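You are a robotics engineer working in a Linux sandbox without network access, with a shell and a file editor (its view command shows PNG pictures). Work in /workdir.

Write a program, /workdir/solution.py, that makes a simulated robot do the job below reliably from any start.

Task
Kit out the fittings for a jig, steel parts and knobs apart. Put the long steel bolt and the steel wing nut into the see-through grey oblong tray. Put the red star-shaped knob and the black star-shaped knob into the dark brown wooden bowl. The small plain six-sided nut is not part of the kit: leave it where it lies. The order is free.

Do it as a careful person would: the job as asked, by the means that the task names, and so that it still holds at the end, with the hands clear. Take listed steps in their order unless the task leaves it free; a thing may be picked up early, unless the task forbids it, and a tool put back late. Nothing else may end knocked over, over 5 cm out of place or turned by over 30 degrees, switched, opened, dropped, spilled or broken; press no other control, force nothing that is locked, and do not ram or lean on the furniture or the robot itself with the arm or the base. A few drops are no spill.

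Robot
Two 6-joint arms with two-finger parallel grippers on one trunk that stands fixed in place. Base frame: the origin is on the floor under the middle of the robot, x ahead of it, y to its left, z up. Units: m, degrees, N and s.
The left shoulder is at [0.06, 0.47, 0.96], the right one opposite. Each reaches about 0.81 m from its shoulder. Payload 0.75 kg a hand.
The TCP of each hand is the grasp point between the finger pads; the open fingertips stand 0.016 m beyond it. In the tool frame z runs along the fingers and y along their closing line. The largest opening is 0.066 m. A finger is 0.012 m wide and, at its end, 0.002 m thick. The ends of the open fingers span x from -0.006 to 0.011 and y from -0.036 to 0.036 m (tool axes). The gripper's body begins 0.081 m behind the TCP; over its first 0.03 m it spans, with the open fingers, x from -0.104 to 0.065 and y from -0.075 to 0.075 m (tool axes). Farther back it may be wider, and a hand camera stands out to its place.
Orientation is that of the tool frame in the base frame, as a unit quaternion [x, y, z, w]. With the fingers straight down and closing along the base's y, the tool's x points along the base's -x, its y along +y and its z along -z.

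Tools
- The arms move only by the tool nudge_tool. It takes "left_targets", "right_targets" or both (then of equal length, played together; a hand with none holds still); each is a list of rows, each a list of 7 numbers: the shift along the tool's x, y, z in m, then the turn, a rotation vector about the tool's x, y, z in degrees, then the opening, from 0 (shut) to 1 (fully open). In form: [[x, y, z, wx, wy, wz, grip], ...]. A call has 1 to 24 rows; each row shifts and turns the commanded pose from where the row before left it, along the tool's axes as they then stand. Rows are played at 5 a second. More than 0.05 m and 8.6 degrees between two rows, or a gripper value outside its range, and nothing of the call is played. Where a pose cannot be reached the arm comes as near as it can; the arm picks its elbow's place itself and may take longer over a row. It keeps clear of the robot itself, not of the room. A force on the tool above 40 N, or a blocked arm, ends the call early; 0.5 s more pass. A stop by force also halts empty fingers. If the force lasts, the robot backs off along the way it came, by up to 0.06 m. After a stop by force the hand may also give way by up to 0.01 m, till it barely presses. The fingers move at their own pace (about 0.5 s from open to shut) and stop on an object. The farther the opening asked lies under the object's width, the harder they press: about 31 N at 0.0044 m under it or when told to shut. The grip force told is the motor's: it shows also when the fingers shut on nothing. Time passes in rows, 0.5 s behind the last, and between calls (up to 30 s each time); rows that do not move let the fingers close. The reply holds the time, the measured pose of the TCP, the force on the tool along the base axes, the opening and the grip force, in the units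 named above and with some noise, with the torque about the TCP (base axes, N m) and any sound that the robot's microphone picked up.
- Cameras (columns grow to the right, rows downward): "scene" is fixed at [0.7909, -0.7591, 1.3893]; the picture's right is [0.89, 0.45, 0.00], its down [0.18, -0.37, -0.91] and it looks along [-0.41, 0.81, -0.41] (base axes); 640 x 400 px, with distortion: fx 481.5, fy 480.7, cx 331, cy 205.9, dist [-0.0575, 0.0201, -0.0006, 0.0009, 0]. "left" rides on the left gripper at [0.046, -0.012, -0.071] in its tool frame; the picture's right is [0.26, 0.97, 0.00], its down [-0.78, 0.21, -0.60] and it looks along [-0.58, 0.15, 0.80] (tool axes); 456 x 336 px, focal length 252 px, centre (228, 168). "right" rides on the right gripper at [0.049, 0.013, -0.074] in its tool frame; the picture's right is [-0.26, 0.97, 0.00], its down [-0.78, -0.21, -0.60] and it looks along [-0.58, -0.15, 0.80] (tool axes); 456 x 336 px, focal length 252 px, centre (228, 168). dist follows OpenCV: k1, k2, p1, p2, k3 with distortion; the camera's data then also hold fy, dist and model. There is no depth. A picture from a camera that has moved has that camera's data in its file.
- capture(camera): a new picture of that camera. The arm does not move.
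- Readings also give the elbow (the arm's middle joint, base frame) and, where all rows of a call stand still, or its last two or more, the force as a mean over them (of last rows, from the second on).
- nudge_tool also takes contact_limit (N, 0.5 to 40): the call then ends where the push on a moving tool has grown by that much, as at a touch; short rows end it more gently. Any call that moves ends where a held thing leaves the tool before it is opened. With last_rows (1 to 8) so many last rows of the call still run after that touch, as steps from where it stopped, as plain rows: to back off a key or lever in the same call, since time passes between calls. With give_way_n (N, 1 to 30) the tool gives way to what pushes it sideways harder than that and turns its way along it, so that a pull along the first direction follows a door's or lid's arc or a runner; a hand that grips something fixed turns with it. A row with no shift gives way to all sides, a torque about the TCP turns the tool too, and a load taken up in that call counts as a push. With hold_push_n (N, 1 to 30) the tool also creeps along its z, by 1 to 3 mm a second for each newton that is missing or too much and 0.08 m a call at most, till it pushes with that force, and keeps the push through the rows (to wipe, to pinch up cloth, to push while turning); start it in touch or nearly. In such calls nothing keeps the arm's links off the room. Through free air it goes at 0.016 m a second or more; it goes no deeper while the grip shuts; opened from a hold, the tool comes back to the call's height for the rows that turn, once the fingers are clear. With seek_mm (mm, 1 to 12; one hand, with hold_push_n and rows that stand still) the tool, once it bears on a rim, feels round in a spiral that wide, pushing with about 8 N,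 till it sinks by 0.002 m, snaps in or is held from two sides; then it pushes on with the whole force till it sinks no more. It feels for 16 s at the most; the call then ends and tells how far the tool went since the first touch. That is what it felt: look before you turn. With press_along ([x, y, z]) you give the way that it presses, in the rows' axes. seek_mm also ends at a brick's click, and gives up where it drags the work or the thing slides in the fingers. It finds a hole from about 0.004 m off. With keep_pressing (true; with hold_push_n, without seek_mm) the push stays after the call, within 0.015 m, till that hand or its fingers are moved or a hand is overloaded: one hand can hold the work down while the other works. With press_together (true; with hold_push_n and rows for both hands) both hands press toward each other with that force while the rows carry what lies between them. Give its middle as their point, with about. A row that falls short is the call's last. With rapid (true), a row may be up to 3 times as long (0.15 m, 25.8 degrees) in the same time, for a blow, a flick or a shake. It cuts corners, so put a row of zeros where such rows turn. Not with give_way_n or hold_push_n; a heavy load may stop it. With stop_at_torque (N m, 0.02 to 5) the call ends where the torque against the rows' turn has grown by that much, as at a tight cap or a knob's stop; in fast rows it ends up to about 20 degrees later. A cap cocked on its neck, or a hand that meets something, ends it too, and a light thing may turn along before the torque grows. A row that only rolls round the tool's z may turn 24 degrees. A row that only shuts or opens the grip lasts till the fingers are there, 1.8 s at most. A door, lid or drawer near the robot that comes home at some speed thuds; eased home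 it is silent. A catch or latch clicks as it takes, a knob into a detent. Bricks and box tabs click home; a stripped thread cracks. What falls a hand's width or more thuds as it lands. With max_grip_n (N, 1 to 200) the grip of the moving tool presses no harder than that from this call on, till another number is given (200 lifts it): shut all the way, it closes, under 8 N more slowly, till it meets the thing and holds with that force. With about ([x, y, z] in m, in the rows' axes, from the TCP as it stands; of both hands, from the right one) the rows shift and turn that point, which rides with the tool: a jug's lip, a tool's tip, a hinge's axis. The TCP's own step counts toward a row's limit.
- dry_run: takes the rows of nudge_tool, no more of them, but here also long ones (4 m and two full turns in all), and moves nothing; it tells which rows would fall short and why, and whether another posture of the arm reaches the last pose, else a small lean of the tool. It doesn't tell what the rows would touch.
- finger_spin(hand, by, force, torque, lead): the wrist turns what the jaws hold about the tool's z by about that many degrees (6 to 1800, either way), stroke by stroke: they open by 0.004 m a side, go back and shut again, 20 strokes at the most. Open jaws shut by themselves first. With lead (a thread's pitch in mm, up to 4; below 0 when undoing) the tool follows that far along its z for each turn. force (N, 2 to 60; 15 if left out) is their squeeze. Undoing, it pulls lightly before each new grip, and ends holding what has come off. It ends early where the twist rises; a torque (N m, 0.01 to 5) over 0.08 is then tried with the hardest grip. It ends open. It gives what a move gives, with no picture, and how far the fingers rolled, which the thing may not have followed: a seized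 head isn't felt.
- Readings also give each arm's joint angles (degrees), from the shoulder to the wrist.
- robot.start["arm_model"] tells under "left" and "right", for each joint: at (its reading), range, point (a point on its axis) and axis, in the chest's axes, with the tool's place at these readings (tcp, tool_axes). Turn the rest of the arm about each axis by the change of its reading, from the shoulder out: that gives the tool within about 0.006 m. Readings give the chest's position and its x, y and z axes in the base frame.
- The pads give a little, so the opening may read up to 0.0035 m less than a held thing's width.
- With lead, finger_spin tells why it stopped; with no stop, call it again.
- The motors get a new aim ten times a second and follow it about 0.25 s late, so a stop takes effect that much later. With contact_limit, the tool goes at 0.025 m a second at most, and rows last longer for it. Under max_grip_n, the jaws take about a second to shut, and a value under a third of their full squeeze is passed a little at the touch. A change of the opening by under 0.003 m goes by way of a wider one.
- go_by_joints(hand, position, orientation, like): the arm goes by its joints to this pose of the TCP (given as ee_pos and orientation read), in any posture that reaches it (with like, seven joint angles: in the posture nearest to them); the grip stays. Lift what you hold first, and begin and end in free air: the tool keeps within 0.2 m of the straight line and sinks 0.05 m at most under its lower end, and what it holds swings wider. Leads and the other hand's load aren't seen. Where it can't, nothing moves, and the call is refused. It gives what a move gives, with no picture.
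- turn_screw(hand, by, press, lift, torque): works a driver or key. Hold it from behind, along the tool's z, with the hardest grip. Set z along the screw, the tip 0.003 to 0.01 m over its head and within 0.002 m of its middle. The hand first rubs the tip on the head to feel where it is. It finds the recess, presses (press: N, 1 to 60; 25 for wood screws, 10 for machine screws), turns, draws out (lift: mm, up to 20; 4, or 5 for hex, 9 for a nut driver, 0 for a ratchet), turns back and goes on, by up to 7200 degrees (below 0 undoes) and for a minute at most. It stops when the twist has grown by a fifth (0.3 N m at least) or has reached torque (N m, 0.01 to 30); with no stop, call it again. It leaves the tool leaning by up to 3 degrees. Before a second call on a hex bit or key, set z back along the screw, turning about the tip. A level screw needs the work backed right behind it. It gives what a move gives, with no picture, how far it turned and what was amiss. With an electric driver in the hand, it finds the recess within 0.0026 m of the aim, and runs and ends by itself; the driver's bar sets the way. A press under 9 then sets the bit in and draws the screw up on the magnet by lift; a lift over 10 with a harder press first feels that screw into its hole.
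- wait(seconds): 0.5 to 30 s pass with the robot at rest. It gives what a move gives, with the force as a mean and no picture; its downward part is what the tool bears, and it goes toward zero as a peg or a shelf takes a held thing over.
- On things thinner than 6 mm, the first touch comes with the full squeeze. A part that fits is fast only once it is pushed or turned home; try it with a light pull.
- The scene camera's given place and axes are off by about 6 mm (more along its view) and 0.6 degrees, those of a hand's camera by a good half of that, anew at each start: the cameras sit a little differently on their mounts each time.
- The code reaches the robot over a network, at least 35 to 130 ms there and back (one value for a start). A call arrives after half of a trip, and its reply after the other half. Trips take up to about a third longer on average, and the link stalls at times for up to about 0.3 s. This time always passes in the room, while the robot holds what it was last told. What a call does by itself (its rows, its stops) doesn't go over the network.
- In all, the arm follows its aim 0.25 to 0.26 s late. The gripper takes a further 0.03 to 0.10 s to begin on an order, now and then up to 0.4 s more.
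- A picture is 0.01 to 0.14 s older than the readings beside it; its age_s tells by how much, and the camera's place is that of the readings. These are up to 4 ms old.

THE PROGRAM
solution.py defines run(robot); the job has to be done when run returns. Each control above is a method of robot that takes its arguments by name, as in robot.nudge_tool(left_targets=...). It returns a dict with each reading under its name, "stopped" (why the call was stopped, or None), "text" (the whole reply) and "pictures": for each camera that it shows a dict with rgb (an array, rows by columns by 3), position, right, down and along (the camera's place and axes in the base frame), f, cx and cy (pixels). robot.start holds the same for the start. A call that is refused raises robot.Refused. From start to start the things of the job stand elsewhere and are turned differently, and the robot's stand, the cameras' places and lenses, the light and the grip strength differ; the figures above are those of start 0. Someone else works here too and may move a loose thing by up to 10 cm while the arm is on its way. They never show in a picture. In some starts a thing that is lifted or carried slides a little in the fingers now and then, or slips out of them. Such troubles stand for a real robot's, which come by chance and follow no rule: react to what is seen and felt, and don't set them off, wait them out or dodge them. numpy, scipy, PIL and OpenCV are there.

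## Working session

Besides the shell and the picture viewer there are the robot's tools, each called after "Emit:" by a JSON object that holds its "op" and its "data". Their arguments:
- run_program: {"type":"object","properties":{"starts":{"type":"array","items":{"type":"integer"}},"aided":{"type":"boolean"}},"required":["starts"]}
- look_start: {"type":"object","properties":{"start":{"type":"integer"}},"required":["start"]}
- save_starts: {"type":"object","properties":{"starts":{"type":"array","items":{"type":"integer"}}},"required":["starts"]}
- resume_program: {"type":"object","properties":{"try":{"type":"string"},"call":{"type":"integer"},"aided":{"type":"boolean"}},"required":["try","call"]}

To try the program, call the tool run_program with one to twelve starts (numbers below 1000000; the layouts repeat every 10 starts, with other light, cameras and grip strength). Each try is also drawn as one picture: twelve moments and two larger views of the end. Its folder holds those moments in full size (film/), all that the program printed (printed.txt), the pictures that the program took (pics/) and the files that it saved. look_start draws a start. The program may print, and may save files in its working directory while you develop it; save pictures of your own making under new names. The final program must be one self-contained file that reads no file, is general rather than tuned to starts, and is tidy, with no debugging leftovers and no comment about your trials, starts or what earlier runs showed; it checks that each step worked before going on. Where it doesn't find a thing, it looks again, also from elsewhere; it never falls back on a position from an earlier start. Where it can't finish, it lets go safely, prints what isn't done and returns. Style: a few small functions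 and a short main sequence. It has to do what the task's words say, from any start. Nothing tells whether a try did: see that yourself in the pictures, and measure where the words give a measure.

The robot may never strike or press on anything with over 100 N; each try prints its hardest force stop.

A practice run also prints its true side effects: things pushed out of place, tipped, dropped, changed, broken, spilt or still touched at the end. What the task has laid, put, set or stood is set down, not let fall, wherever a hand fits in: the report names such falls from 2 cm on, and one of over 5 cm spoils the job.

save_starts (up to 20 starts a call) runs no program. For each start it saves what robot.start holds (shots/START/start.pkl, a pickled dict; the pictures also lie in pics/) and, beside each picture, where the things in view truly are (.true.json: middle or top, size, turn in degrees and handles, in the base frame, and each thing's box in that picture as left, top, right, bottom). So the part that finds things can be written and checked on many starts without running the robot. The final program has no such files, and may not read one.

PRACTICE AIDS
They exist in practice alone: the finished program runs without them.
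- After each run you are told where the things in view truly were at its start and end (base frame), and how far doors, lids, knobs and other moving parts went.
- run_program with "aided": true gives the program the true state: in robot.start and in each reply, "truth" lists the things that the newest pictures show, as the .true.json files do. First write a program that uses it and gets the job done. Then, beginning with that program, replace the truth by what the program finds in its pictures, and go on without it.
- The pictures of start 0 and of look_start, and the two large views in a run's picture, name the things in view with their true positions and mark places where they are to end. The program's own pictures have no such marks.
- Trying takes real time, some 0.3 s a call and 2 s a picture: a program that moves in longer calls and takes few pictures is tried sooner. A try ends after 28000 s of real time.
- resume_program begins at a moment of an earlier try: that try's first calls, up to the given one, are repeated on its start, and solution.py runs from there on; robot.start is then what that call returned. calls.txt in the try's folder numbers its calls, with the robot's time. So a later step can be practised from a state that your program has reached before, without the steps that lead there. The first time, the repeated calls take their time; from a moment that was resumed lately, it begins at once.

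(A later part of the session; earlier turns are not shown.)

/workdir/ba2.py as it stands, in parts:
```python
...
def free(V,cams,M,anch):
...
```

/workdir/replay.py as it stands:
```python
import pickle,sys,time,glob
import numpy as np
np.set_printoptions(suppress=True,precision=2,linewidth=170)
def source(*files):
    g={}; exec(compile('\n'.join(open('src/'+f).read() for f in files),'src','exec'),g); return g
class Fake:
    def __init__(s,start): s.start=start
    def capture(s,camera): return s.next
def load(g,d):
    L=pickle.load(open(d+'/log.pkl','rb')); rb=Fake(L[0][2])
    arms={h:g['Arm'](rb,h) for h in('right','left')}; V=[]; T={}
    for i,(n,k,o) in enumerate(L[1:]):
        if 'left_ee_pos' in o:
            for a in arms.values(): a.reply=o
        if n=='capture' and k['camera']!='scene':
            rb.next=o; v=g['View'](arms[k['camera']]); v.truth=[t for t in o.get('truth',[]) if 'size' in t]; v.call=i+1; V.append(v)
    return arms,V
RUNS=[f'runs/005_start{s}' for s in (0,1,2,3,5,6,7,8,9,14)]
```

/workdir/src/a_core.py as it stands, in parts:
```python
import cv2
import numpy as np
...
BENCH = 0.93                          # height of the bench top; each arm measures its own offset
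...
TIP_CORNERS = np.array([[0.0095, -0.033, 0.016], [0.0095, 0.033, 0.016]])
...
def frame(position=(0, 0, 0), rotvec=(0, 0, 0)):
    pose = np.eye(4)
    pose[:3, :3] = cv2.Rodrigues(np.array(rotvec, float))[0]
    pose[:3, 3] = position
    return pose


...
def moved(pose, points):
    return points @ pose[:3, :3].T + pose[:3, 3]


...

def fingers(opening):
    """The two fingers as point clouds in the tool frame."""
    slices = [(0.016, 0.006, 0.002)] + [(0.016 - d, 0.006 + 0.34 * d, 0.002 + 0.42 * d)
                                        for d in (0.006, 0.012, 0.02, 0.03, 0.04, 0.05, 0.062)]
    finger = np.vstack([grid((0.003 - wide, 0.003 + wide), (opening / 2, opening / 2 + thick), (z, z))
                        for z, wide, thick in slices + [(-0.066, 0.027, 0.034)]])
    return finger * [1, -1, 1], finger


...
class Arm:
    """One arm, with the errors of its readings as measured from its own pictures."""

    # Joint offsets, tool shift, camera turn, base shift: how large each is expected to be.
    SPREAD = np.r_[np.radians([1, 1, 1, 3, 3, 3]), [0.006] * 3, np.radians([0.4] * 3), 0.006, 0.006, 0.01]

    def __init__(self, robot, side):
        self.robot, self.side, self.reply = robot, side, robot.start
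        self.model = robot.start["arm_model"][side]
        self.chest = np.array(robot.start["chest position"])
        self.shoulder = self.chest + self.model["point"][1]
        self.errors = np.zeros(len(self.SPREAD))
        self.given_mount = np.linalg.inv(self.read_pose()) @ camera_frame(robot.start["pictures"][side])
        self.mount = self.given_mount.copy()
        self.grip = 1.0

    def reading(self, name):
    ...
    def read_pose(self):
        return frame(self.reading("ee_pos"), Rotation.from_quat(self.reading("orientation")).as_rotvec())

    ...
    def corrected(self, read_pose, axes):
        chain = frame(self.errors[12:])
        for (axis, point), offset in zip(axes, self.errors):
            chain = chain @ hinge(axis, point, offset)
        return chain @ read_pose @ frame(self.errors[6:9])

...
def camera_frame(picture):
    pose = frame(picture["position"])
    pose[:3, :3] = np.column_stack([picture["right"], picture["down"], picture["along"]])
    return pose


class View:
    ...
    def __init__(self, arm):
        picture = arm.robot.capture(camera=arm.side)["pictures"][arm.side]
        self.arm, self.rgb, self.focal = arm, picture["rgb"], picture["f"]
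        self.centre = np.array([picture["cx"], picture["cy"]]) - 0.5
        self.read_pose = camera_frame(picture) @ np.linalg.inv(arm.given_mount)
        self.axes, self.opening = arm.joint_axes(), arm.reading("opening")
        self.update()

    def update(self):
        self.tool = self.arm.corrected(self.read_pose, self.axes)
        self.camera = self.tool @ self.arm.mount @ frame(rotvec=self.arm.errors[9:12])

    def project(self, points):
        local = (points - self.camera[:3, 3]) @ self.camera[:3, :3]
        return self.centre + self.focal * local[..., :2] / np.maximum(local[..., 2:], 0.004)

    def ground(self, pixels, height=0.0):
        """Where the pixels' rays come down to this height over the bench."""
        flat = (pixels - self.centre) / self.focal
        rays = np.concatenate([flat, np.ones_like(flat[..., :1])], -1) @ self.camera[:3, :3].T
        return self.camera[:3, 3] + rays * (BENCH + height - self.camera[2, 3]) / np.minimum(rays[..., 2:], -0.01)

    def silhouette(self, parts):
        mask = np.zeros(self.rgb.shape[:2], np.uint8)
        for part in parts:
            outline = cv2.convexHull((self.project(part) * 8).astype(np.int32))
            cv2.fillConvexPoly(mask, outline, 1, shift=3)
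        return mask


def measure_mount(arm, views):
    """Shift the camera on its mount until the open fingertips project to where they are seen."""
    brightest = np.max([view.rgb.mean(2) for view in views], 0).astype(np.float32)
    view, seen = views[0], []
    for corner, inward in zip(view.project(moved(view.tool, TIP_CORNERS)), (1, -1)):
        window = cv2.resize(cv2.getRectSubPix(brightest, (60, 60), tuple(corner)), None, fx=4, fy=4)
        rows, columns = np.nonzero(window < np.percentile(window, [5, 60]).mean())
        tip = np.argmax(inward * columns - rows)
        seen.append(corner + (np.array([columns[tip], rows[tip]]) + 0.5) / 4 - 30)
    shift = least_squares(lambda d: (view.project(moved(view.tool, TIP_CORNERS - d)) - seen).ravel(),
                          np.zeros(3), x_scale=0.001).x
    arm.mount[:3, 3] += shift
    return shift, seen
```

View /workdir/v/a.png

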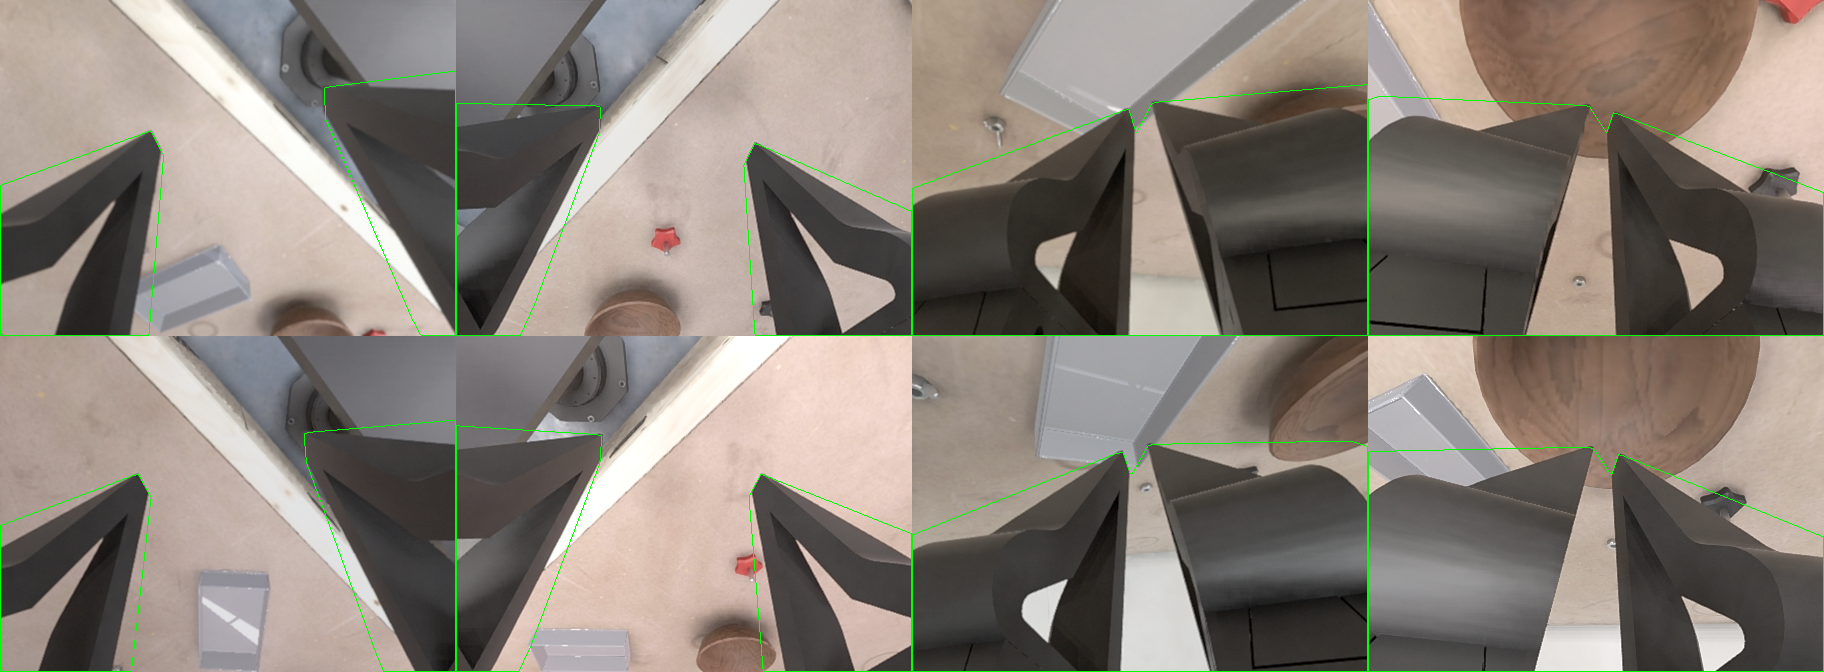

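```bash
cd /workdir; python3 - <<'E'
s=open('src/a_core.py').read()
s=s[:s.index('def measure_mount')]
s=s.replace('''    # Joint offsets, tool shift, camera turn, base shift: how large each is expected to be.
    SPREAD = np.r_[np.radians([1, 1, 1, 3, 3, 3]), [0.006] * 3, np.radians([0.4] * 3), 0.006, 0.006, 0.01]
''','''    # Joint offsets, camera shift, camera turn, base shift: how large each is expected to be.
    SPREAD = np.r_[np.radians([1, 1, 1, 3, 3, 3]), [0.004] * 3, np.radians([0.4] * 3), 0.006, 0.006, 0.01]
''')
s=s.replace('''        self.given_mount = np.linalg.inv(self.read_pose()) @ camera_frame(robot.start["pictures"][side])
        self.mount = self.given_mount.copy()
''','''        self.mount = np.linalg.inv(self.read_pose()) @ camera_frame(robot.start["pictures"][side])
''')
s=s.replace('return chain @ read_pose @ frame(self.errors[6:9])','return chain @ read_pose')
s=s.replace('arm.given_mount','arm.mount')
s=s.replace('self.camera = self.tool @ self.arm.mount @ frame(rotvec=self.arm.errors[9:12])','self.camera = self.tool @ self.arm.mount @ frame(self.arm.errors[6:9], self.arm.errors[9:12])')
s=s.replace('''        self.update()

''','''        self.update()
        hand = self.silhouette([moved(self.tool, finger) for finger in fingers(self.opening)])
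        spots = self.ground(np.stack(np.meshgrid(*map(np.arange, hand.shape[::-1])), -1))
        self.free = cv2.dilate(hand, disc(12 if arm.tips is None else 4)) == 0
        self.on_bench = self.free & (abs(spots[..., 0] - 0.65) < 0.35) & (abs(spots[..., 1]) < 0.55)
        self.log = np.log(cv2.GaussianBlur(self.rgb.astype(np.float32), (0, 0), 0.8) + 4)

''',1)
s=s.replace('''        self.grip = 1.0
''','''        self.grip, self.tips, self.bench_colour = 1.0, None, None
''')
s=s.replace('''def fingers(''','''def disc(radius):
    return cv2.getStructuringElement(cv2.MORPH_ELLIPSE, (2 * radius + 1,) * 2)


def fingers(''')
s+='''    def tones(self):
        """Brightness, warmth (red over blue) and redness (red over green), against the bench's."""
        red, green, blue = np.moveaxis(self.log - self.arm.bench_colour, -1, 0)
        return (red + green + blue) / 3, red - blue, red - green
'''
open('src/a_core.py','w').write(s.replace('''        return mask


    def tones''','''        return mask

    def tones'''))
E
cat > src/b_calib.py <<'E'

# ---------------------------------------------------------------- calibration

TEXEL = 0.0015
BENCH_GRID = np.stack(np.meshgrid(np.arange(0.24, 1.0, TEXEL), np.arange(-0.62, 0.62, TEXEL), [BENCH],
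                                  indexing="ij"), -1)[:, :, 0]


def find_tips(views):
    """Pixels of the open fingertips' corners: the fingers are what stays dark in every picture."""
    brightest = np.max([view.rgb.mean(2) for view in views], 0).astype(np.float32)
    tips = []
    for corner, inward in zip(views[0].project(moved(views[0].tool, TIP_CORNERS)), (1, -1)):
        window = cv2.resize(cv2.getRectSubPix(brightest, (60, 60), tuple(corner)), None, fx=4, fy=4)
        rows, columns = np.nonzero(window < np.percentile(window, [3, 70]).mean())
        tip = np.argmax(inward * columns - rows)
        tips.append(corner + (np.array([columns[tip], rows[tip]]) + 0.5) / 4 - 30)
    return np.array(tips)


def grain(view):
    """The bench's specks and scratches as seen from straight above, and where they are seen."""
    light, warmth, _ = view.tones()
    plain = (view.on_bench & (abs(warmth) < 0.13) & (abs(light) < 0.5)).astype(np.uint8)
    plain = cv2.erode(cv2.morphologyEx(plain, cv2.MORPH_CLOSE, disc(1)), disc(3))
    pixels = view.project(BENCH_GRID).astype(np.float32)
    rays = BENCH_GRID - view.camera[:3, 3]
    seen = (cv2.remap(plain, pixels, None, cv2.INTER_NEAREST) > 0) & (rays @ view.camera[:3, 2] > 0.01)
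    seen = (seen & (np.linalg.norm(rays, axis=-1) < min(0.55, -4 * rays[0, 0, 2]))).astype(np.float32)
    flat = cv2.remap(light, pixels, None, cv2.INTER_LINEAR) * seen
    fine, coarse = (cv2.GaussianBlur(flat, (0, 0), s) / (cv2.GaussianBlur(seen, (0, 0), s) + 1e-6) for s in (0.8, 4))
    return np.clip((fine - coarse) * seen, -0.03, 0.03), cv2.blur(seen, (33, 33)) > 0.85


def match_grain(one, other, search, half=16):
    """The same spots of the bench in two views, as pixels of each."""
    (image, usable), (other_image, other_usable) = one.grain, other.grain
    both, wide, pairs = usable & other_usable, half + search, []
    corners = np.argwhere(both[wide:-wide:half, wide:-wide:half]) * half + wide
    for i, j in corners[::len(corners) // 40 + 1]:
        fit = cv2.matchTemplate(other_image[i - wide:i + wide + 1, j - wide:j + wide + 1] + 1,
                                image[i - half:i + half + 1, j - half:j + half + 1], cv2.TM_CCORR)
        y, x = np.unravel_index(fit.argmax(), fit.shape)
    return pairs
E
cat > src/b_calib.py <<'E'

# ---------------------------------------------------------------- calibration

TEXEL = 0.0015
BENCH_GRID = np.stack(np.meshgrid(np.arange(0.24, 1.0, TEXEL), np.arange(-0.62, 0.62, TEXEL), [BENCH],
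                                  indexing="ij"), -1)[:, :, 0].astype(np.float32)
DITHER = np.random.default_rng(0).normal(0, 0.001, BENCH_GRID.shape[:2]).astype(np.float32)


def find_tips(views):
    """Pixels of the open fingertips' corners: the fingers are what stays dark in every picture."""
    brightest = np.max([view.rgb.mean(2) for view in views], 0).astype(np.float32)
    tips = []
    for corner, inward in zip(views[0].project(moved(views[0].tool, TIP_CORNERS)), (1, -1)):
        window = cv2.resize(cv2.getRectSubPix(brightest, (60, 60), tuple(corner)), None, fx=4, fy=4)
        rows, columns = np.nonzero(window < np.percentile(window, [3, 70]).mean())
        tip = np.argmax(inward * columns - rows)
        tips.append(corner + (np.array([columns[tip], rows[tip]]) + 0.5) / 4 - 30)
    return np.array(tips)


def flatten(view):
    """Keep with the view the bench's specks and scratches as they would look from straight above."""
    light, warmth, _ = view.tones()
    plain = (view.on_bench & (abs(warmth) < 0.13) & (abs(light) < 0.5)).astype(np.uint8)
    plain = cv2.erode(cv2.morphologyEx(plain, cv2.MORPH_CLOSE, disc(1)), disc(3))
    pixels = view.project(BENCH_GRID).astype(np.float32)
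    distance = np.linalg.norm(BENCH_GRID - view.camera[:3, 3], axis=-1)
    seen = cv2.remap(plain, pixels, None, cv2.INTER_NEAREST).astype(np.float32)
    seen *= distance < min(0.55, 3 * (view.camera[2, 3] - BENCH))
    flat = cv2.remap(light, pixels, None, cv2.INTER_LINEAR) * seen
    fine, coarse = (cv2.GaussianBlur(flat, (0, 0), s) / (cv2.GaussianBlur(seen, (0, 0), s) + 1e-6) for s in (0.8, 4))
    view.grain = np.where(seen > 0, np.clip(fine - coarse, -0.03, 0.03), DITHER)
    view.usable, view.flattened_as = cv2.blur(seen, (33, 33)) > 0.85, copy.copy(view)


def match(one, other, search, half=16):
    """The same spots of the bench in two views, as pixels of each."""
    wide, pairs = half + search, []
    middles = np.argwhere((one.usable & other.usable)[wide:-wide:12, wide:-wide:12]) * 12 + wide
    for i, j in middles[::len(middles) // 40 + 1]:
        fit = cv2.matchTemplate(other.grain[i - wide:i + wide + 1, j - wide:j + wide + 1],
                                one.grain[i - half:i + half + 1, j - half:j + half + 1], cv2.TM_CCOEFF_NORMED)
        _, best, _, (x, y) = cv2.minMaxLoc(fit)
        if best < 0.45 or min(x, y) == 0 or max(x, y) == 2 * search:
            continue
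        before, after = fit[[y - 1, y], [x, x - 1]], fit[[y + 1, y], [x, x + 1]]
        shift = np.array([y, x]) - search + (after - before) / (4 * best - 2 * (before + after) + 1e-9)
        if cv2.circle(fit, (x, y), 5, 0, -1).max() < 0.8 * best:
            pairs.append([BENCH_GRID[i, j], BENCH_GRID[i, j] + np.r_[shift * TEXEL, 0]])
    if len(pairs) < 4:
        return []
    pairs = np.array(pairs)
    return [(one, other, one.flattened_as.project(pairs[:, 0]), other.flattened_as.project(pairs[:, 1]))]


def fit_errors(arms, views, matches, scale):
    """Set the arms' errors so that matched spots coincide and the fingertips are where they are seen."""
    views = [view for view in views if view.arm in arms]
    matches = [m for m in matches if m[0].arm in arms or m[1].arm in arms]

    def misfit(values):
        for arm, part in zip(arms, values.reshape(len(arms), -1)):
            arm.errors = part * Arm.SPREAD
        for view in views:
            view.update()
        spots = np.concatenate([[[0, 0]]] + [np.vstack([other.project(one.ground(here)) - there,
                                                        one.project(other.ground(there)) - here])
                                             for one, other, here, there in matches]).ravel()
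        softened = np.sign(spots) * scale * np.sqrt(np.log1p((spots / scale) ** 2))
        firsts = [next(view for view in views if view.arm is arm) for arm in arms]
        tips = [view.project(moved(view.tool, TIP_CORNERS)) - view.arm.tips for view in firsts]
        return np.r_[softened, 3 * np.ravel(tips), values]

    start = np.concatenate([arm.errors / Arm.SPREAD for arm in arms])
    misfit(least_squares(misfit, start, max_nfev=10, ftol=1e-4).x)


def calibrate(arms, views):
    """Measure the arms' errors from overlapping views, coarsely and then finely; returns the matches."""
    for arm in arms:
        own = [view for view in views if view.arm is arm]
        arm.tips = find_tips(own)
        arm.bench_colour = np.median(np.vstack([view.log[view.on_bench] for view in own]), 0)
    for search, scales in ((40, (10, 2)), (10, (0.7,))):
        for view in views:
            flatten(view)
        matches = [m for k, one in enumerate(views) for other in views[:k] for m in match(one, other, search)]
        for scale in scales:
            fit_errors(arms, views, matches, scale)
    return matches


def refine(view, views, matches):
    """Add a new view to the calibration, which keeps it true in the posture at hand."""
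    flatten(view)
    nearest = sorted(views, key=lambda other: -np.count_nonzero(view.usable & other.usable))[:4]
    found = [m for other in nearest for m in match(view, other, 8)]
    if found:
        views.append(view)
        matches += found
        fit_errors([view.arm], views, matches, 0.7)
E
sed -i 's/^import cv2/import copy\n\nimport cv2/' src/a_core.py
cat > q3.py <<'E'
from replay import *
g=source('a_core.py','b_calib.py')
def res(M): return np.concatenate([np.linalg.norm(a.ground(p)-b.ground(q),axis=1) for a,b,p,q in M])*1000 if M else np.array([np.nan])
for d in RUNS[int(sys.argv[1])::2]:
    arms,V=load(g,d); t=time.time()
    S=[v for h in arms for v in [w for w in V if w.arm.side==h][:7]]; rest=[v for v in V if v not in S]
    M=g['calibrate'](list(arms.values()),S); print(d,len(M),len(res(M)),np.percentile(res(M),[50,90]),round(time.time()-t,1))
    for a in arms.values(): print('  ',a.side,np.degrees(a.errors[:6]),a.errors[6:9]*1000,np.degrees(a.errors[9:12]),a.errors[12:]*1000)
    t=time.time();out=[]
    for v in rest:
        v.update(); p0=v.tool[:3,3].copy(); n=len(M); g['refine'](v,S,M); v.update()
        out.append('%d:%.1f/%.1f'%(sum(len(m[2]) for m in M[n:]),np.linalg.norm(v.tool[:3,3]-p0)*1000,np.median(res(M[n:]))))
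    print('  ',*out,round((time.time()-t)/len(rest),2))
    for v in V: v.update()
    pickle.dump({h:(a.errors,a.tips,a.bench_colour) for h,a in arms.items()},open(d+'/cal.pkl','wb'))
E
export OMP_NUM_THREADS=1 OPENBLAS_NUM_THREADS=1; python3 q3.py 0 > o0.txt & python3 q3.py 1 > o1.txt; wait; cat o0.txt o1.txt
```

```text
runs/005_start0 47 1150 [0.7  1.77] 19.9
   right [-0.06 -0.16  0.44  2.05  0.17  0.99] [-4.14 -0.83  3.13] [-0.44  0.09  0.56] [ 2.68 -1.9   3.27]
   left [ 1.16  0.2  -0.03 -4.46  0.68  0.46] [  3.66  -1.34 -13.  ] [ 0.22 -0.24  0.2 ] [-2.68  1.89  0.75]
   103:0.6/0.5 126:0.2/0.7 130:0.5/1.0 121:0.3/1.0 52:0.6/1.3 143:0.3/0.6 138:0.1/0.8 119:0.2/0.7 95:0.5/0.6 140:0.5/0.8 119:0.2/0.6 139:0.1/0.6 109:0.1/0.4 122:0.2/0.6 127:0.2/0.9 86:0.5/1.4 1.86
runs/005_start2 46 1133 [0.51 1.13] 17.1
   right [-1.35 -0.11  0.56  0.21  1.63 -1.38] [ 1.73 -0.37  0.1 ] [0.19 0.26 0.36] [ 3.63 -2.47  2.11]
   left [ 0.3   0.36 -0.75  2.85 -4.03  1.68] [ 1.16 -1.77 -4.47] [-0.33  0.31 -0.09] [-3.63  2.47 -0.33]
   122:0.1/0.5 121:0.1/0.5 120:0.0/0.4 103:0.1/0.4 72:0.2/0.8 122:0.1/0.5 137:0.1/0.4 107:0.1/0.4 131:0.7/1.0 134:0.8/1.0 97:0.5/1.3 121:0.1/0.6 102:0.3/1.4 101:0.1/0.5 99:0.1/0.9 96:0.2/1.2 1.85
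runs/005_start5 46 965 [0.42 1.01] 15.1
   right [ 0.1   0.07 -0.19 -1.07 -1.    3.55] [ 3.51 -1.9  -5.38] [-0.54 -0.78  0.07] [-2.64 -0.79  0.34]
   left [-1.1  -0.04  0.01  3.91 -1.09 -3.83] [ 0.86  0.39 -2.86] [-0.17 -0.19 -0.18] [2.64 0.79 1.23]
   123:0.3/0.5 127:0.5/0.5 136:0.4/0.6 125:0.2/0.7 68:0.3/0.5 138:0.4/0.6 152:0.1/0.4 132:0.2/0.5 126:0.3/0.6 134:0.3/0.8 93:0.4/1.0 138:1.2/0.7 139:0.2/0.3 131:0.2/0.4 115:0.4/0.8 75:0.2/0.7 141:0.0/0.5 129:0.1/0.8 126:0.1/0.5 1.86
runs/005_start7 50 1179 [0.48 1.04] 15.3
   right [-0.41  0.    0.13  0.99  1.42  0.42] [3.76 0.25 0.55] [-0.14 -0.19  0.24] [-0.44 -2.03  2.25]
   left [-0.61 -0.04 -0.07  2.01  0.81 -3.62] [ 4.12 -1.82  3.56] [-0.4   0.06  0.  ] [0.44 2.03 0.67]
   94:0.1/0.5 130:0.1/0.6 126:0.4/0.8 135:0.3/0.8 47:0.2/0.5 145:0.1/0.6 125:0.2/0.6 123:0.0/0.6 133:0.3/0.6 136:0.2/0.4 117:0.0/0.5 125:0.1/0.4 52:0.1/0.3 129:0.2/0.7 117:0.1/0.4 90:0.2/0.5 1.79
runs/005_start9 49 1264 [0.68 1.5 ] 16.1
   right [ 0.78 -0.19  0.12 -1.83 -0.88 -1.49] [-0.58 -3.34  1.6 ] [ 0.08 -0.54  0.21] [ 0.97  1.71 -1.59]
   left [ 1.22  0.43 -0.53 -3.41 -0.73 -2.78] [-2.33 -0.15 -3.03] [ 0.    0.26 -0.06] [-0.97 -1.71 -0.66]
   100:1.4/0.9 149:0.7/0.7 110:0.2/0.7 126:0.4/1.1 75:0.4/1.2 113:0.6/0.8 150:0.2/0.9 125:0.2/2.2 118:0.2/0.7 125:0.6/1.3 97:0.3/0.7 122:0.2/0.4 138:0.4/0.7 129:0.4/1.0 147:0.7/2.5 107:0.3/1.0 137:0.1/1.7 146:0.4/1.0 118:0.1/0.8 2.44
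runs/005_start1 53 1221 [0.79 1.83] 17.0
   right [ 0.25  0.08 -0.24 -0.97  0.   -0.04] [-2.88  4.56 -0.05] [-0.07 -0.14 -0.02] [ 0.22 -1.17 -1.61]
   left [ 0.35  0.08 -0.06  0.05 -0.52  1.27] [-0.21  1.83  0.46] [-0.18  0.38 -0.17] [-0.22  1.17 -0.91]
   135:1.5/0.7 152:0.7/0.8 134:0.2/0.9 112:0.7/1.3 43:0.3/1.4 136:0.1/0.9 128:0.2/1.9 91:0.2/1.9 132:0.6/0.9 148:0.7/0.6 120:0.4/0.7 134:0.1/1.0 36:0.1/0.6 142:0.4/0.6 126:0.1/1.6 120:0.1/0.8 1.96
runs/005_start3 46 1104 [0.62 1.32] 16.5
   right [-0.5  -0.29  0.53  2.08 -1.65  1.88] [-1.66  0.39 -0.13] [-0.4   0.01 -0.07] [-0.05 -3.    0.26]
   left [-0.52 -0.13  0.14  1.2  -0.91  0.58] [-1.14 -0.76  4.14] [-0.19  0.05  0.09] [0.05 3.   0.36]
   140:0.3/0.7 116:0.7/0.7 124:0.2/0.5 114:0.4/0.9 94:0.3/0.6 149:0.1/1.2 141:0.1/0.6 121:0.1/0.7 115:0.7/0.6 128:0.5/0.4 132:0.1/0.6 130:0.3/1.2 54:0.1/0.3 126:0.2/1.2 133:0.2/0.7 115:0.2/0.7 1.87
runs/005_start6 58 1344 [0.58 1.52] 20.3
   right [-0.42  0.42 -1.43  1.98 -0.09 -0.51] [-0.51  0.53  5.84] [-0.33 -0.25 -0.01] [-1.28 -1.06 -2.88]
   left [-1.   -0.47  0.41  2.13  0.51 -1.23] [-1.16 -1.74  3.78] [-0.3  -0.56 -0.28] [ 1.28  1.06 -1.03]
   131:1.8/1.7 122:1.1/1.6 97:1.3/2.0 138:0.4/1.0 43:0.2/0.8 134:0.4/0.7 141:0.6/1.1 116:0.1/1.3 129:0.2/0.9 142:0.7/1.2 104:0.2/0.8 102:0.8/1.0 136:1.1/0.6 139:0.5/0.8 92:0.3/1.7 24:0.0/0.7 129:0.3/0.9 140:0.1/0.9 139:0.3/0.8 2.24
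runs/005_start8 52 1339 [0.44 1.1 ] 16.7
   right [-1.01  0.41 -1.05  2.47  3.09  5.13] [-1.21 -0.75 -0.44] [ 0.29 -0.03  0.36] [ 0.9  -0.18 -0.33]
   left [-0.6  -0.2   0.    2.23  0.66 -3.26] [-3.6  -0.13  3.25] [-0.05 -0.15  0.11] [-0.9   0.18 -0.63]
   100:0.4/1.1 117:0.2/0.7 118:0.4/1.2 118:0.2/0.8 26:0.1/0.5 133:0.4/1.7 112:0.1/0.6 129:0.2/0.7 124:0.6/0.8 132:0.3/0.7 52:0.1/1.4 139:0.4/0.5 122:0.2/0.4 65:0.0/0.4 132:0.2/0.6 90:0.0/0.3 141:0.0/0.3 136:0.2/0.7 109:0.1/0.7 1.95
runs/005_start14 53 1304 [0.49 1.15] 19.2
   right [-0.41 -0.09 -0.36 -2.53  4.37  2.56] [ 0.    2.06 -0.68] [-0.11  0.3   0.1 ] [ 2.08  1.27 -3.41]
   left [ 0.53 -0.05 -0.07  0.8  -0.82  1.06] [ 0.99 -0.29 -3.69] [-0.21  0.12 -0.27] [-2.08 -1.27  2.23]
   75:0.1/0.7 109:0.6/0.7 114:0.3/0.8 134:0.3/0.9 64:0.1/0.7 130:0.3/2.9 132:0.3/2.1 132:0.4/6.0 0:0.0/nan 136:0.5/0.6 101:0.2/0.9 116:0.4/0.9 141:0.8/0.8 117:0.1/0.5 127:0.4/0.6 105:0.1/0.5 154:0.3/0.6 138:0.4/0.9 132:0.1/0.6 2.03
```

```bash
cd /workdir; cat > q4.py <<'E'
from replay import *
import ba2
from scipy.spatial.transform import Rotation as Rot
g=source('a_core.py','b_calib.py')
for d in sys.argv[1:]:
    arms,V=load(g,d)
    for h,(e,t,b) in pickle.load(open(d+'/cal.pkl','rb')).items(): arms[h].errors,arms[h].tips,arms[h].bench_colour=e,t,b
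    for v in V: v.update(); g['flatten'](v)
    M=[(i,j,m[2]+.5,m[3]+.5) for i,a in enumerate(V) for j,b in enumerate(V[:i]) for m in g['match'](a,b,8)]
    cams=[(v.camera[:3,3],v.camera[:3,:3]) for v in V]
    C=ba2.free([dict(cam=c) for c in cams],cams,M,[])
    L=pickle.load(open(d+'/log.pkl','rb'))
    out=[]
    for k,(v,c) in enumerate(zip(V,C)):
        P=np.eye(4);P[:3,3],P[:3,:3]=c; T=P@np.linalg.inv(v.camera)@v.tool
        r=L[v.call-1][2];h=v.arm.side
        mv=np.linalg.norm(v.read_pose[:3,3]-r[h+'_ee_pos'])*1000
        out.append(dict(h=h,T=T,P=P,read=v.read_pose,axes=v.axes,q=r[h+'_joint angles'],F=r[h+'_wrist_force'],n=sum(len(m[2]) for m in M if k in m[:2]),mount=v.arm.mount))
        if os.environ.get('O'): print(h[0],out[-1]['n'],(T-v.tool)[:3,3]*1000,Rot.from_matrix(T[:3,:3]@v.tool[:3,:3].T).as_rotvec(degrees=True),'z%.3f'%v.tool[2,3],'moved %.1f'%mv,np.round(r[h+'_joint angles'])[[1,3,4,5,6]],np.round(r[h+'_wrist_force']))
    pickle.dump(out,open(d+'/free.pkl','wb'))
E
sed -i '1a import os' q4.py
export OMP_NUM_THREADS=1 OPENBLAS_NUM_THREADS=1; O=1 python3 q4.py runs/005_start9 > o0.txt & python3 q4.py runs/005_start{1,6} > o1.txt; wait; cat o0.txt o1.txt
```

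```text
px [0.08 0.26] 0 
r 136 [-0.25  0.32 -0.91] [ 0.13 -0.   -0.21] z1.149 moved 0.8 [-10.  85.  -6. 114. -31.] [ -9.  -6. -10.]
r 439 [ 1.15 -0.07  0.23] [ 0.32  0.15 -0.07] z1.152 moved 0.9 [ 22.  42.  -0. 117.  17.] [-15. -18. -17.]
r 449 [-0.23  0.24 -0.06] [ 0.07 -0.1  -0.22] z1.139 moved 2.6 [ 15.  57.  10.  92. -87.] [-1.  1. -4.]
r 692 [ 0.24 -0.71 -0.33] [ 0.05 -0.01  0.06] z1.154 moved 0.3 [19. 52.  8. 79. 14.] [-20.  -8. -12.]
r 373 [-0.14  0.51 -0.42] [ 0.15 -0.14 -0.32] z1.153 moved 1.1 [ 21.  46.   5.  93. -11.] [-22.  -5. -16.]
r 566 [-0.33  0.68 -0.47] [ 0.06 -0.08 -0.21] z1.153 moved 2.0 [ 22.  44.  -5.  95. -46.] [-6. -2. -3.]
r 354 [ 0.25  0.34 -0.95] [ 0.03 -0.1  -0.02] z1.143 moved 0.4 [  8.  65.   2. 117.  11.] [18.  4. 10.]
r 211 [-0.45 -0.39 -0.28] [ 0.05  0.02 -0.03] z1.071 moved 0.7 [35. 37.  0. 98. 40.] [-28.  -3. -13.]
r 388 [ 0.39  0.13 -0.39] [-0.05 -0.   -0.11] z1.042 moved 1.3 [ 32.  48.   0.  90. -30.] [28.  5.  9.]
r 219 [ 0.09 -0.25 -0.1 ] [-0.03 -0.01 -0.11] z1.000 moved 0.4 [40. 40.  0. 94.  0.] [-30.  -4.  -9.]
r 582 [ 1.06 -0.5  -0.1 ] [ 0.15  0.06 -0.14] z1.110 moved 1.0 [29. 40.  0. 96.  0.] [ 2.  0. -6.]
r 117 [1.06 0.91 2.03] [ 0.2   0.2  -0.21] z1.059 moved 1.4 [34. 40.  0. 95. -0.] [4. 2. 7.]
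r 259 [ 0.19 -0.27 -0.3 ] [ 0.07  0.01 -0.16] z1.070 moved 1.0 [ 24.  54.   0. 102.  40.] [14.  4.  2.]
r 510 [ 0.26  0.1  -0.45] [-0.02  0.01 -0.11] z1.042 moved 1.1 [ 23.  62.  -0.  95. -30.] [22.  4.  7.]
r 295 [0.6  0.27 0.24] [ 0.05 -0.1  -0.13] z1.002 moved 1.1 [23. 69. -0. 88.  0.] [21.  3.  5.]
r 256 [ 0.49 -0.72  0.09] [ 0.12  0.1  -0.12] z1.072 moved 0.2 [38. 46. -0. 46. 40.] [6. 2. 7.]
r 346 [0.3  0.   0.08] [ 0.14  0.01 -0.13] z1.036 moved 1.7 [ 43.  40.  -0.  52. -30.] [-12.  -8.  -2.]
r 199 [ 0.94 -0.33  0.49] [ 0.05  0.31 -0.04] z0.997 moved 1.2 [47. 43.  0. 40. -0.] [-11.  -6.   0.]
l 225 [-0.86  0.45 -0.07] [ 0.17 -0.32  0.03] z1.151 moved 0.7 [-10.  84.  -6. 114. -31.] [-10.   6. -12.]
l 473 [-0.56  0.26 -0.39] [ 0.25 -0.22 -0.15] z1.151 moved 1.0 [ 21.  43.   0. 116.  17.] [-15.  17. -17.]
l 486 [-0.64  0.22 -0.01] [ 0.21 -0.29  0.08] z1.139 moved 0.9 [ 15.  56.   9.  92. -87.] [ 5. -4.  2.]
l 585 [-0.59 -0.49  0.88] [ 0.29 -0.26 -0.06] z1.150 moved 0.4 [19. 53.  8. 79. 14.] [-20.   9. -14.]
l 281 [-0.14  0.54  1.37] [ 0.25 -0.28 -0.06] z1.150 moved 0.4 [ 21.  46.   5.  93. -11.] [-24.   4. -16.]
l 382 [0.15 0.2  1.04] [ 0.2  -0.31 -0.03] z1.153 moved 0.9 [ 22.  44.  -6.  95. -45.] [ 4. -1.  7.]
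l 173 [0.36 0.45 0.92] [ 0.32 -0.34 -0.18] z1.142 moved 0.3 [  8.  64.   1. 118.  11.] [19. -4. 10.]
l 385 [-0.03  0.34  0.14] [ 0.22 -0.25 -0.03] z1.080 moved 0.9 [ 30.  43.  -0. 108. -40.] [-19.  14. -10.]
l 399 [ 0.38 -0.12 -0.08] [ 0.22 -0.27 -0.05] z1.050 moved 0.2 [ 28.  53.   0. 100.  30.] [ 22. -17.   9.]
l 454 [ 0.25  0.23 -0.12] [ 0.31 -0.17  0.04] z1.009 moved 0.5 [27. 62.  0. 91. -0.] [ 21. -15.   7.]
l 508 [-0.15 -0.46 -0.29] [ 0.18 -0.31 -0.01] z1.117 moved 0.7 [26. 48. -0. 76. -0.] [ 19. -22.  14.]
l 310 [-0.22  0.12 -0.52] [ 0.18 -0.26 -0.01] z1.069 moved 0.6 [30. 49.  0. 76.  0.] [-16.  21. -13.]
l 616 [0.42 0.39 1.44] [ 0.17 -0.31 -0.04] z1.078 moved 1.2 [ 29.  48.   0.  78. -40.] [10. -5.  9.]
l 265 [ 0.78 -0.09  1.01] [ 0.34 -0.19 -0.02] z1.050 moved 0.2 [36. 41.  0. 83. 30.] [-28.  12. -13.]
l 241 [0.43 0.59 0.82] [ 0.21 -0.21  0.06] z1.006 moved 0.5 [38. 45.  0. 77. -0.] [11. -7.  7.]
px [0.1  0.33] 0 
px [0.09 0.34] 0 
```

```bash
cd /workdir; cat >> replay.py <<'E'
def loadcal(g,d):
    arms,V=load(g,d)
    for h,(e,t,b) in pickle.load(open(d+'/cal.pkl','rb')).items(): arms[h].errors,arms[h].tips,arms[h].bench_colour=e,t,b
    return load2(g,d,arms)
def load2(g,d,arms):
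    L=pickle.load(open(d+'/log.pkl','rb')); rb=arms['left'].robot; V=[]
    for i,(n,k,o) in enumerate(L[1:]):
        if 'left_ee_pos' in o:
            for a in arms.values(): a.reply=o
        if n=='capture' and k['camera']!='scene':
            rb.next=o; v=g['View'](arms[k['camera']]); v.truth=[t for t in o.get('truth',[]) if 'size' in t]; v.call=i+1; V.append(v)
    return arms,V
E
cat > q5.py <<'E'
from replay import *
import cv2
g=source('a_core.py','b_calib.py')
def ring(r,z,n=24): a=np.arange(n)*2*np.pi/n; return np.c_[r*np.cos(a),r*np.sin(a),np.full(n,z)]
for d in RUNS:
    arms,V=loadcal(g,d); S={}
    for v in V:
        T=np.stack(v.tones(),-1); al=np.zeros(T.shape[:2],'u1'); ms={}
        for t in v.truth:
            P=g['frame']([*t['centre'][:2],.93],[0,0,np.radians(t['yaw'])])
            if 'tray' in t['name']: k,p='tray',g['grid']((-.04,.04),(-.08,.08),(.005,.03),step=.05)
            elif 'bowl' in t['name']: k,p='bowl',np.vstack([ring(.062,.05),ring(.025,.005)])
            elif 'knob' in t['name']: k,p='knob',ring(.008,.008)
            else: k,p='x',ring(.035,.01)
            m=v.silhouette([g['moved'](P,p)]); al|=cv2.dilate(m,g['disc'](14))
            if k=='knob' and m.any(): k='red' if np.median(T[m>0,2])>.4 else 'black'
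            ms[k]=m
        if 'bowl' in ms:
            for k in ms:
                if k!='bowl': ms[k]&=1-cv2.dilate(ms['bowl'],g['disc'](12))
        sp=v.ground(np.stack(np.meshgrid(np.arange(456),np.arange(336)),-1))
        ms['bench']=(al==0)&v.on_bench&(sp[...,0]>.45)&(abs(sp[...,1])<.45)&(sp[...,0]<.85)
        for k,m in ms.items(): S.setdefault(k,[]).append(T[(m>0)&v.free])
    print(d[-7:],[np.exp(a.bench_colour).round() for a in arms.values()])
    for k in ('bench','tray','bowl','red','black'):
        q=np.percentile(np.vstack(S[k]),[2,50,98] if k=='bench' else [7,50,93],axis=0).T; print('   %-6s'%k,*['%5.2f %5.2f %5.2f |'%tuple(x) for x in q])
E
python3 q5.py
```

```text
_start0 [array([184., 165., 154.], dtype=float32), array([176., 155., 144.], dtype=float32)]
   bench  -0.55  0.00  0.28 | -0.04  0.00  0.08 | -0.02  0.00  0.04 |
   tray   -0.20  0.04  0.13 | -0.28 -0.23 -0.22 | -0.13 -0.10 -0.10 |
   bowl   -0.95 -0.61 -0.39 |  0.21  0.30  0.36 |  0.14  0.19  0.22 |
   red    -0.86 -0.65 -0.22 |  0.02  0.86  0.94 |  0.10  0.92  0.99 |
   black  -1.46 -1.15 -0.88 | -0.20 -0.18 -0.11 | -0.09 -0.07 -0.04 |
_start1 [array([153., 132., 113.], dtype=float32), array([182., 153., 133.], dtype=float32)]
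   bench  -0.37 -0.01  0.23 | -0.06  0.00  0.07 | -0.02  0.00  0.04 |
   tray   -0.24  0.15  0.23 | -0.30 -0.25 -0.24 | -0.13 -0.11 -0.11 |
   bowl   -0.88 -0.67 -0.49 |  0.20  0.30  0.37 |  0.13  0.18  0.22 |
   red    -0.98 -0.78 -0.44 |  0.40  0.85  0.98 |  0.44  0.90  1.02 |
   black  -1.39 -1.15 -0.81 | -0.22 -0.20 -0.14 | -0.09 -0.07 -0.06 |
_start2 [array([174., 151., 142.], dtype=float32), array([208., 173., 159.], dtype=float32)]
   bench  -0.57 -0.03  0.14 | -0.03  0.01  0.08 | -0.02  0.00  0.04 |
   tray   -0.18  0.06  0.26 | -0.26 -0.23 -0.21 | -0.13 -0.11 -0.09 |
   bowl   -1.19 -0.79 -0.53 |  0.18  0.28  0.37 |  0.12  0.17  0.22 |
   red    -0.86 -0.67 -0.55 |  0.55  0.81  0.90 |  0.55  0.86  0.92 |
   black  -1.54 -1.10 -0.28 | -0.20 -0.11  0.01 | -0.10 -0.05  0.02 |
_start3 [array([163., 147., 133.], dtype=float32), array([175., 155., 140.], dtype=float32)]
   bench  -0.57 -0.03  0.18 | -0.03  0.01  0.07 | -0.01  0.00  0.04 |
   tray   -0.40 -0.08  0.01 | -0.27 -0.24 -0.23 | -0.12 -0.11 -0.10 |
   bowl   -1.10 -0.68 -0.42 |  0.18  0.28  0.36 |  0.13  0.18  0.22 |
   red    -0.96 -0.72 -0.52 |  0.71  0.88  0.96 |  0.79  0.94  1.01 |
   black  -1.34 -1.19 -1.05 | -0.21 -0.19 -0.17 | -0.10 -0.08 -0.07 |
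_start5 [array([193., 178., 165.], dtype=float32), array([201., 177., 159.], dtype=float32)]
   bench  -0.46 -0.00  0.18 | -0.03  0.02  0.09 | -0.01  0.01  0.05 |
   tray   -0.27  0.09  0.20 | -0.27 -0.25 -0.22 | -0.13 -0.11 -0.10 |
   bowl   -0.85 -0.59 -0.39 |  0.17  0.29  0.37 |  0.12  0.19  0.23 |
   red    -0.94 -0.73 -0.50 |  0.79  0.90  0.95 |  0.84  0.94  0.98 |
   black  -1.30 -1.13 -0.90 | -0.17 -0.15 -0.13 | -0.08 -0.06 -0.04 |
_start6 [array([190., 169., 160.], dtype=float32), array([190., 171., 166.], dtype=float32)]
   bench  -0.35 -0.03  0.16 | -0.03  0.01  0.06 | -0.01  0.00  0.03 |
   tray   -0.14  0.13  0.21 | -0.28 -0.27 -0.24 | -0.12 -0.12 -0.11 |
   bowl   -1.04 -0.66 -0.42 |  0.19  0.29  0.35 |  0.14  0.19  0.22 |
   red    -1.04 -0.73 -0.25 | -0.14  0.78  0.95 | -0.05  0.85  1.00 |
   black  -1.62 -1.24 -0.45 | -0.21 -0.19 -0.13 | -0.10 -0.08 -0.05 |
_start7 [array([161., 137., 122.], dtype=float32), array([165., 151., 140.], dtype=float32)]
   bench  -0.48 -0.02  0.20 | -0.04  0.01  0.25 | -0.02  0.00  0.11 |
   tray   -0.13  0.12  0.23 | -0.27 -0.24 -0.23 | -0.12 -0.11 -0.10 |
   bowl   -1.04 -0.74 -0.51 |  0.18  0.28  0.34 |  0.12  0.17  0.21 |
   red    -0.88 -0.72  0.02 | -0.19  0.75  0.91 | -0.08  0.80  0.96 |
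   black  -1.48 -1.27 -0.93 | -0.20 -0.19 -0.13 | -0.10 -0.08 -0.06 |
_start8 [array([182., 164., 147.], dtype=float32), array([162., 149., 139.], dtype=float32)]
   bench  -0.58 -0.01  0.19 | -0.03  0.00  0.07 | -0.01  0.00  0.03 |
   tray   -0.19  0.24  0.35 | -0.28 -0.27 -0.24 | -0.13 -0.12 -0.11 |
   bowl   -1.01 -0.67 -0.39 |  0.18  0.29  0.37 |  0.13  0.18  0.22 |
   red    -1.04 -0.73 -0.30 |  0.06  0.79  0.94 |  0.14  0.85  0.98 |
   black  -1.50 -1.25 -0.84 | -0.22 -0.19 -0.09 | -0.11 -0.09 -0.04 |
_start9 [array([209., 187., 172.], dtype=float32), array([211., 188., 172.], dtype=float32)]
   bench  -0.49 -0.06  0.15 | -0.03  0.00  0.07 | -0.02  0.00  0.04 |
   tray   -0.22 -0.00  0.12 | -0.27 -0.22 -0.21 | -0.13 -0.10 -0.09 |
   bowl   -1.13 -0.70 -0.43 |  0.17  0.27  0.35 |  0.12  0.17  0.21 |
   red    -1.09 -0.82 -0.50 |  0.51  0.83  0.94 |  0.58  0.89  0.98 |
   black  -1.62 -1.38 -1.10 | -0.18 -0.15 -0.10 | -0.08 -0.06 -0.03 |
start14 [array([202., 175., 161.], dtype=float32), array([192., 169., 159.], dtype=float32)]
   bench  -0.29 -0.01  0.16 | -0.03  0.01  0.06 | -0.01  0.00  0.03 |
   tray   -0.16  0.01  0.10 | -0.25 -0.23 -0.22 | -0.11 -0.10 -0.09 |
   bowl   -0.96 -0.58 -0.33 |  0.17  0.29  0.36 |  0.13  0.18  0.22 |
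   red    -0.95 -0.69 -0.23 |  0.51  0.86  0.95 |  0.61  0.92  1.00 |
   black  -1.37 -1.19 -0.96 | -0.20 -0.19 -0.12 | -0.10 -0.08 -0.05 |
```

```bash
cd /workdir; cat > q6.py <<'E'
from replay import *
import cv2
g=source('a_core.py','b_calib.py')
C=[]
for d in RUNS:
    arms,V=loadcal(g,d)
    for v in V:
        T=np.stack(v.tones(),-1)
        for t in v.truth:
            if t['name'] in('bolt','wing nut','nut'):
                P=np.array(t['centre']);dist=np.linalg.norm(P-v.camera[:3,3]); u,w=v.project(P).astype(int)
                if 10<u<446 and 10<w<326 and v.free[w,u] and dist<.45: C.append((d,t['name'],dist,v.rgb,T,v.free,u,w))
pickle.dump(C,open('steel.pkl','wb')); print(len(C))
E
python3 q6.py; cat > q7.py <<'E'
from replay import *
import cv2
C=pickle.load(open('steel.pkl','rb')); rng=np.random.default_rng(int(sys.argv[1]))
def med(x,k,s): return (cv2.medianBlur(np.clip(128+x*s,0,255).astype('u1'),k)-127.5)/s
def steel(T,dist):
    light,warm=T[...,0],T[...,1]; k=int(251*.030/dist)|1
    dl=light-med(light,k,100); dw=warm-med(warm,k,250)
    return dl,dw,np.clip(np.hypot(dl/.4,np.minimum(dw,0)/.14),0,1)
out=[]
for i in rng.choice(len(C),24,replace=False):
    d,n,dist,rgb,T,free,u,w=C[i]; r=int(251*.04/dist)
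    cr=lambda x:cv2.resize(cv2.getRectSubPix(x,(2*r,2*r),(float(u),float(w))),(130,130))
    dl,dw,s=steel(T,dist); gr=lambda x:np.dstack([cr(np.clip(x,0,255).astype('u1'))]*3)
    out.append(np.hstack([cr(rgb),gr(128+dw*600),gr(s*255)]))
cv2.imwrite('v/a.png',np.vstack([np.hstack(out[k:k+4]) for k in range(0,24,4)])[...,::-1])
E
python3 q7.py 0
```

```text
215
```

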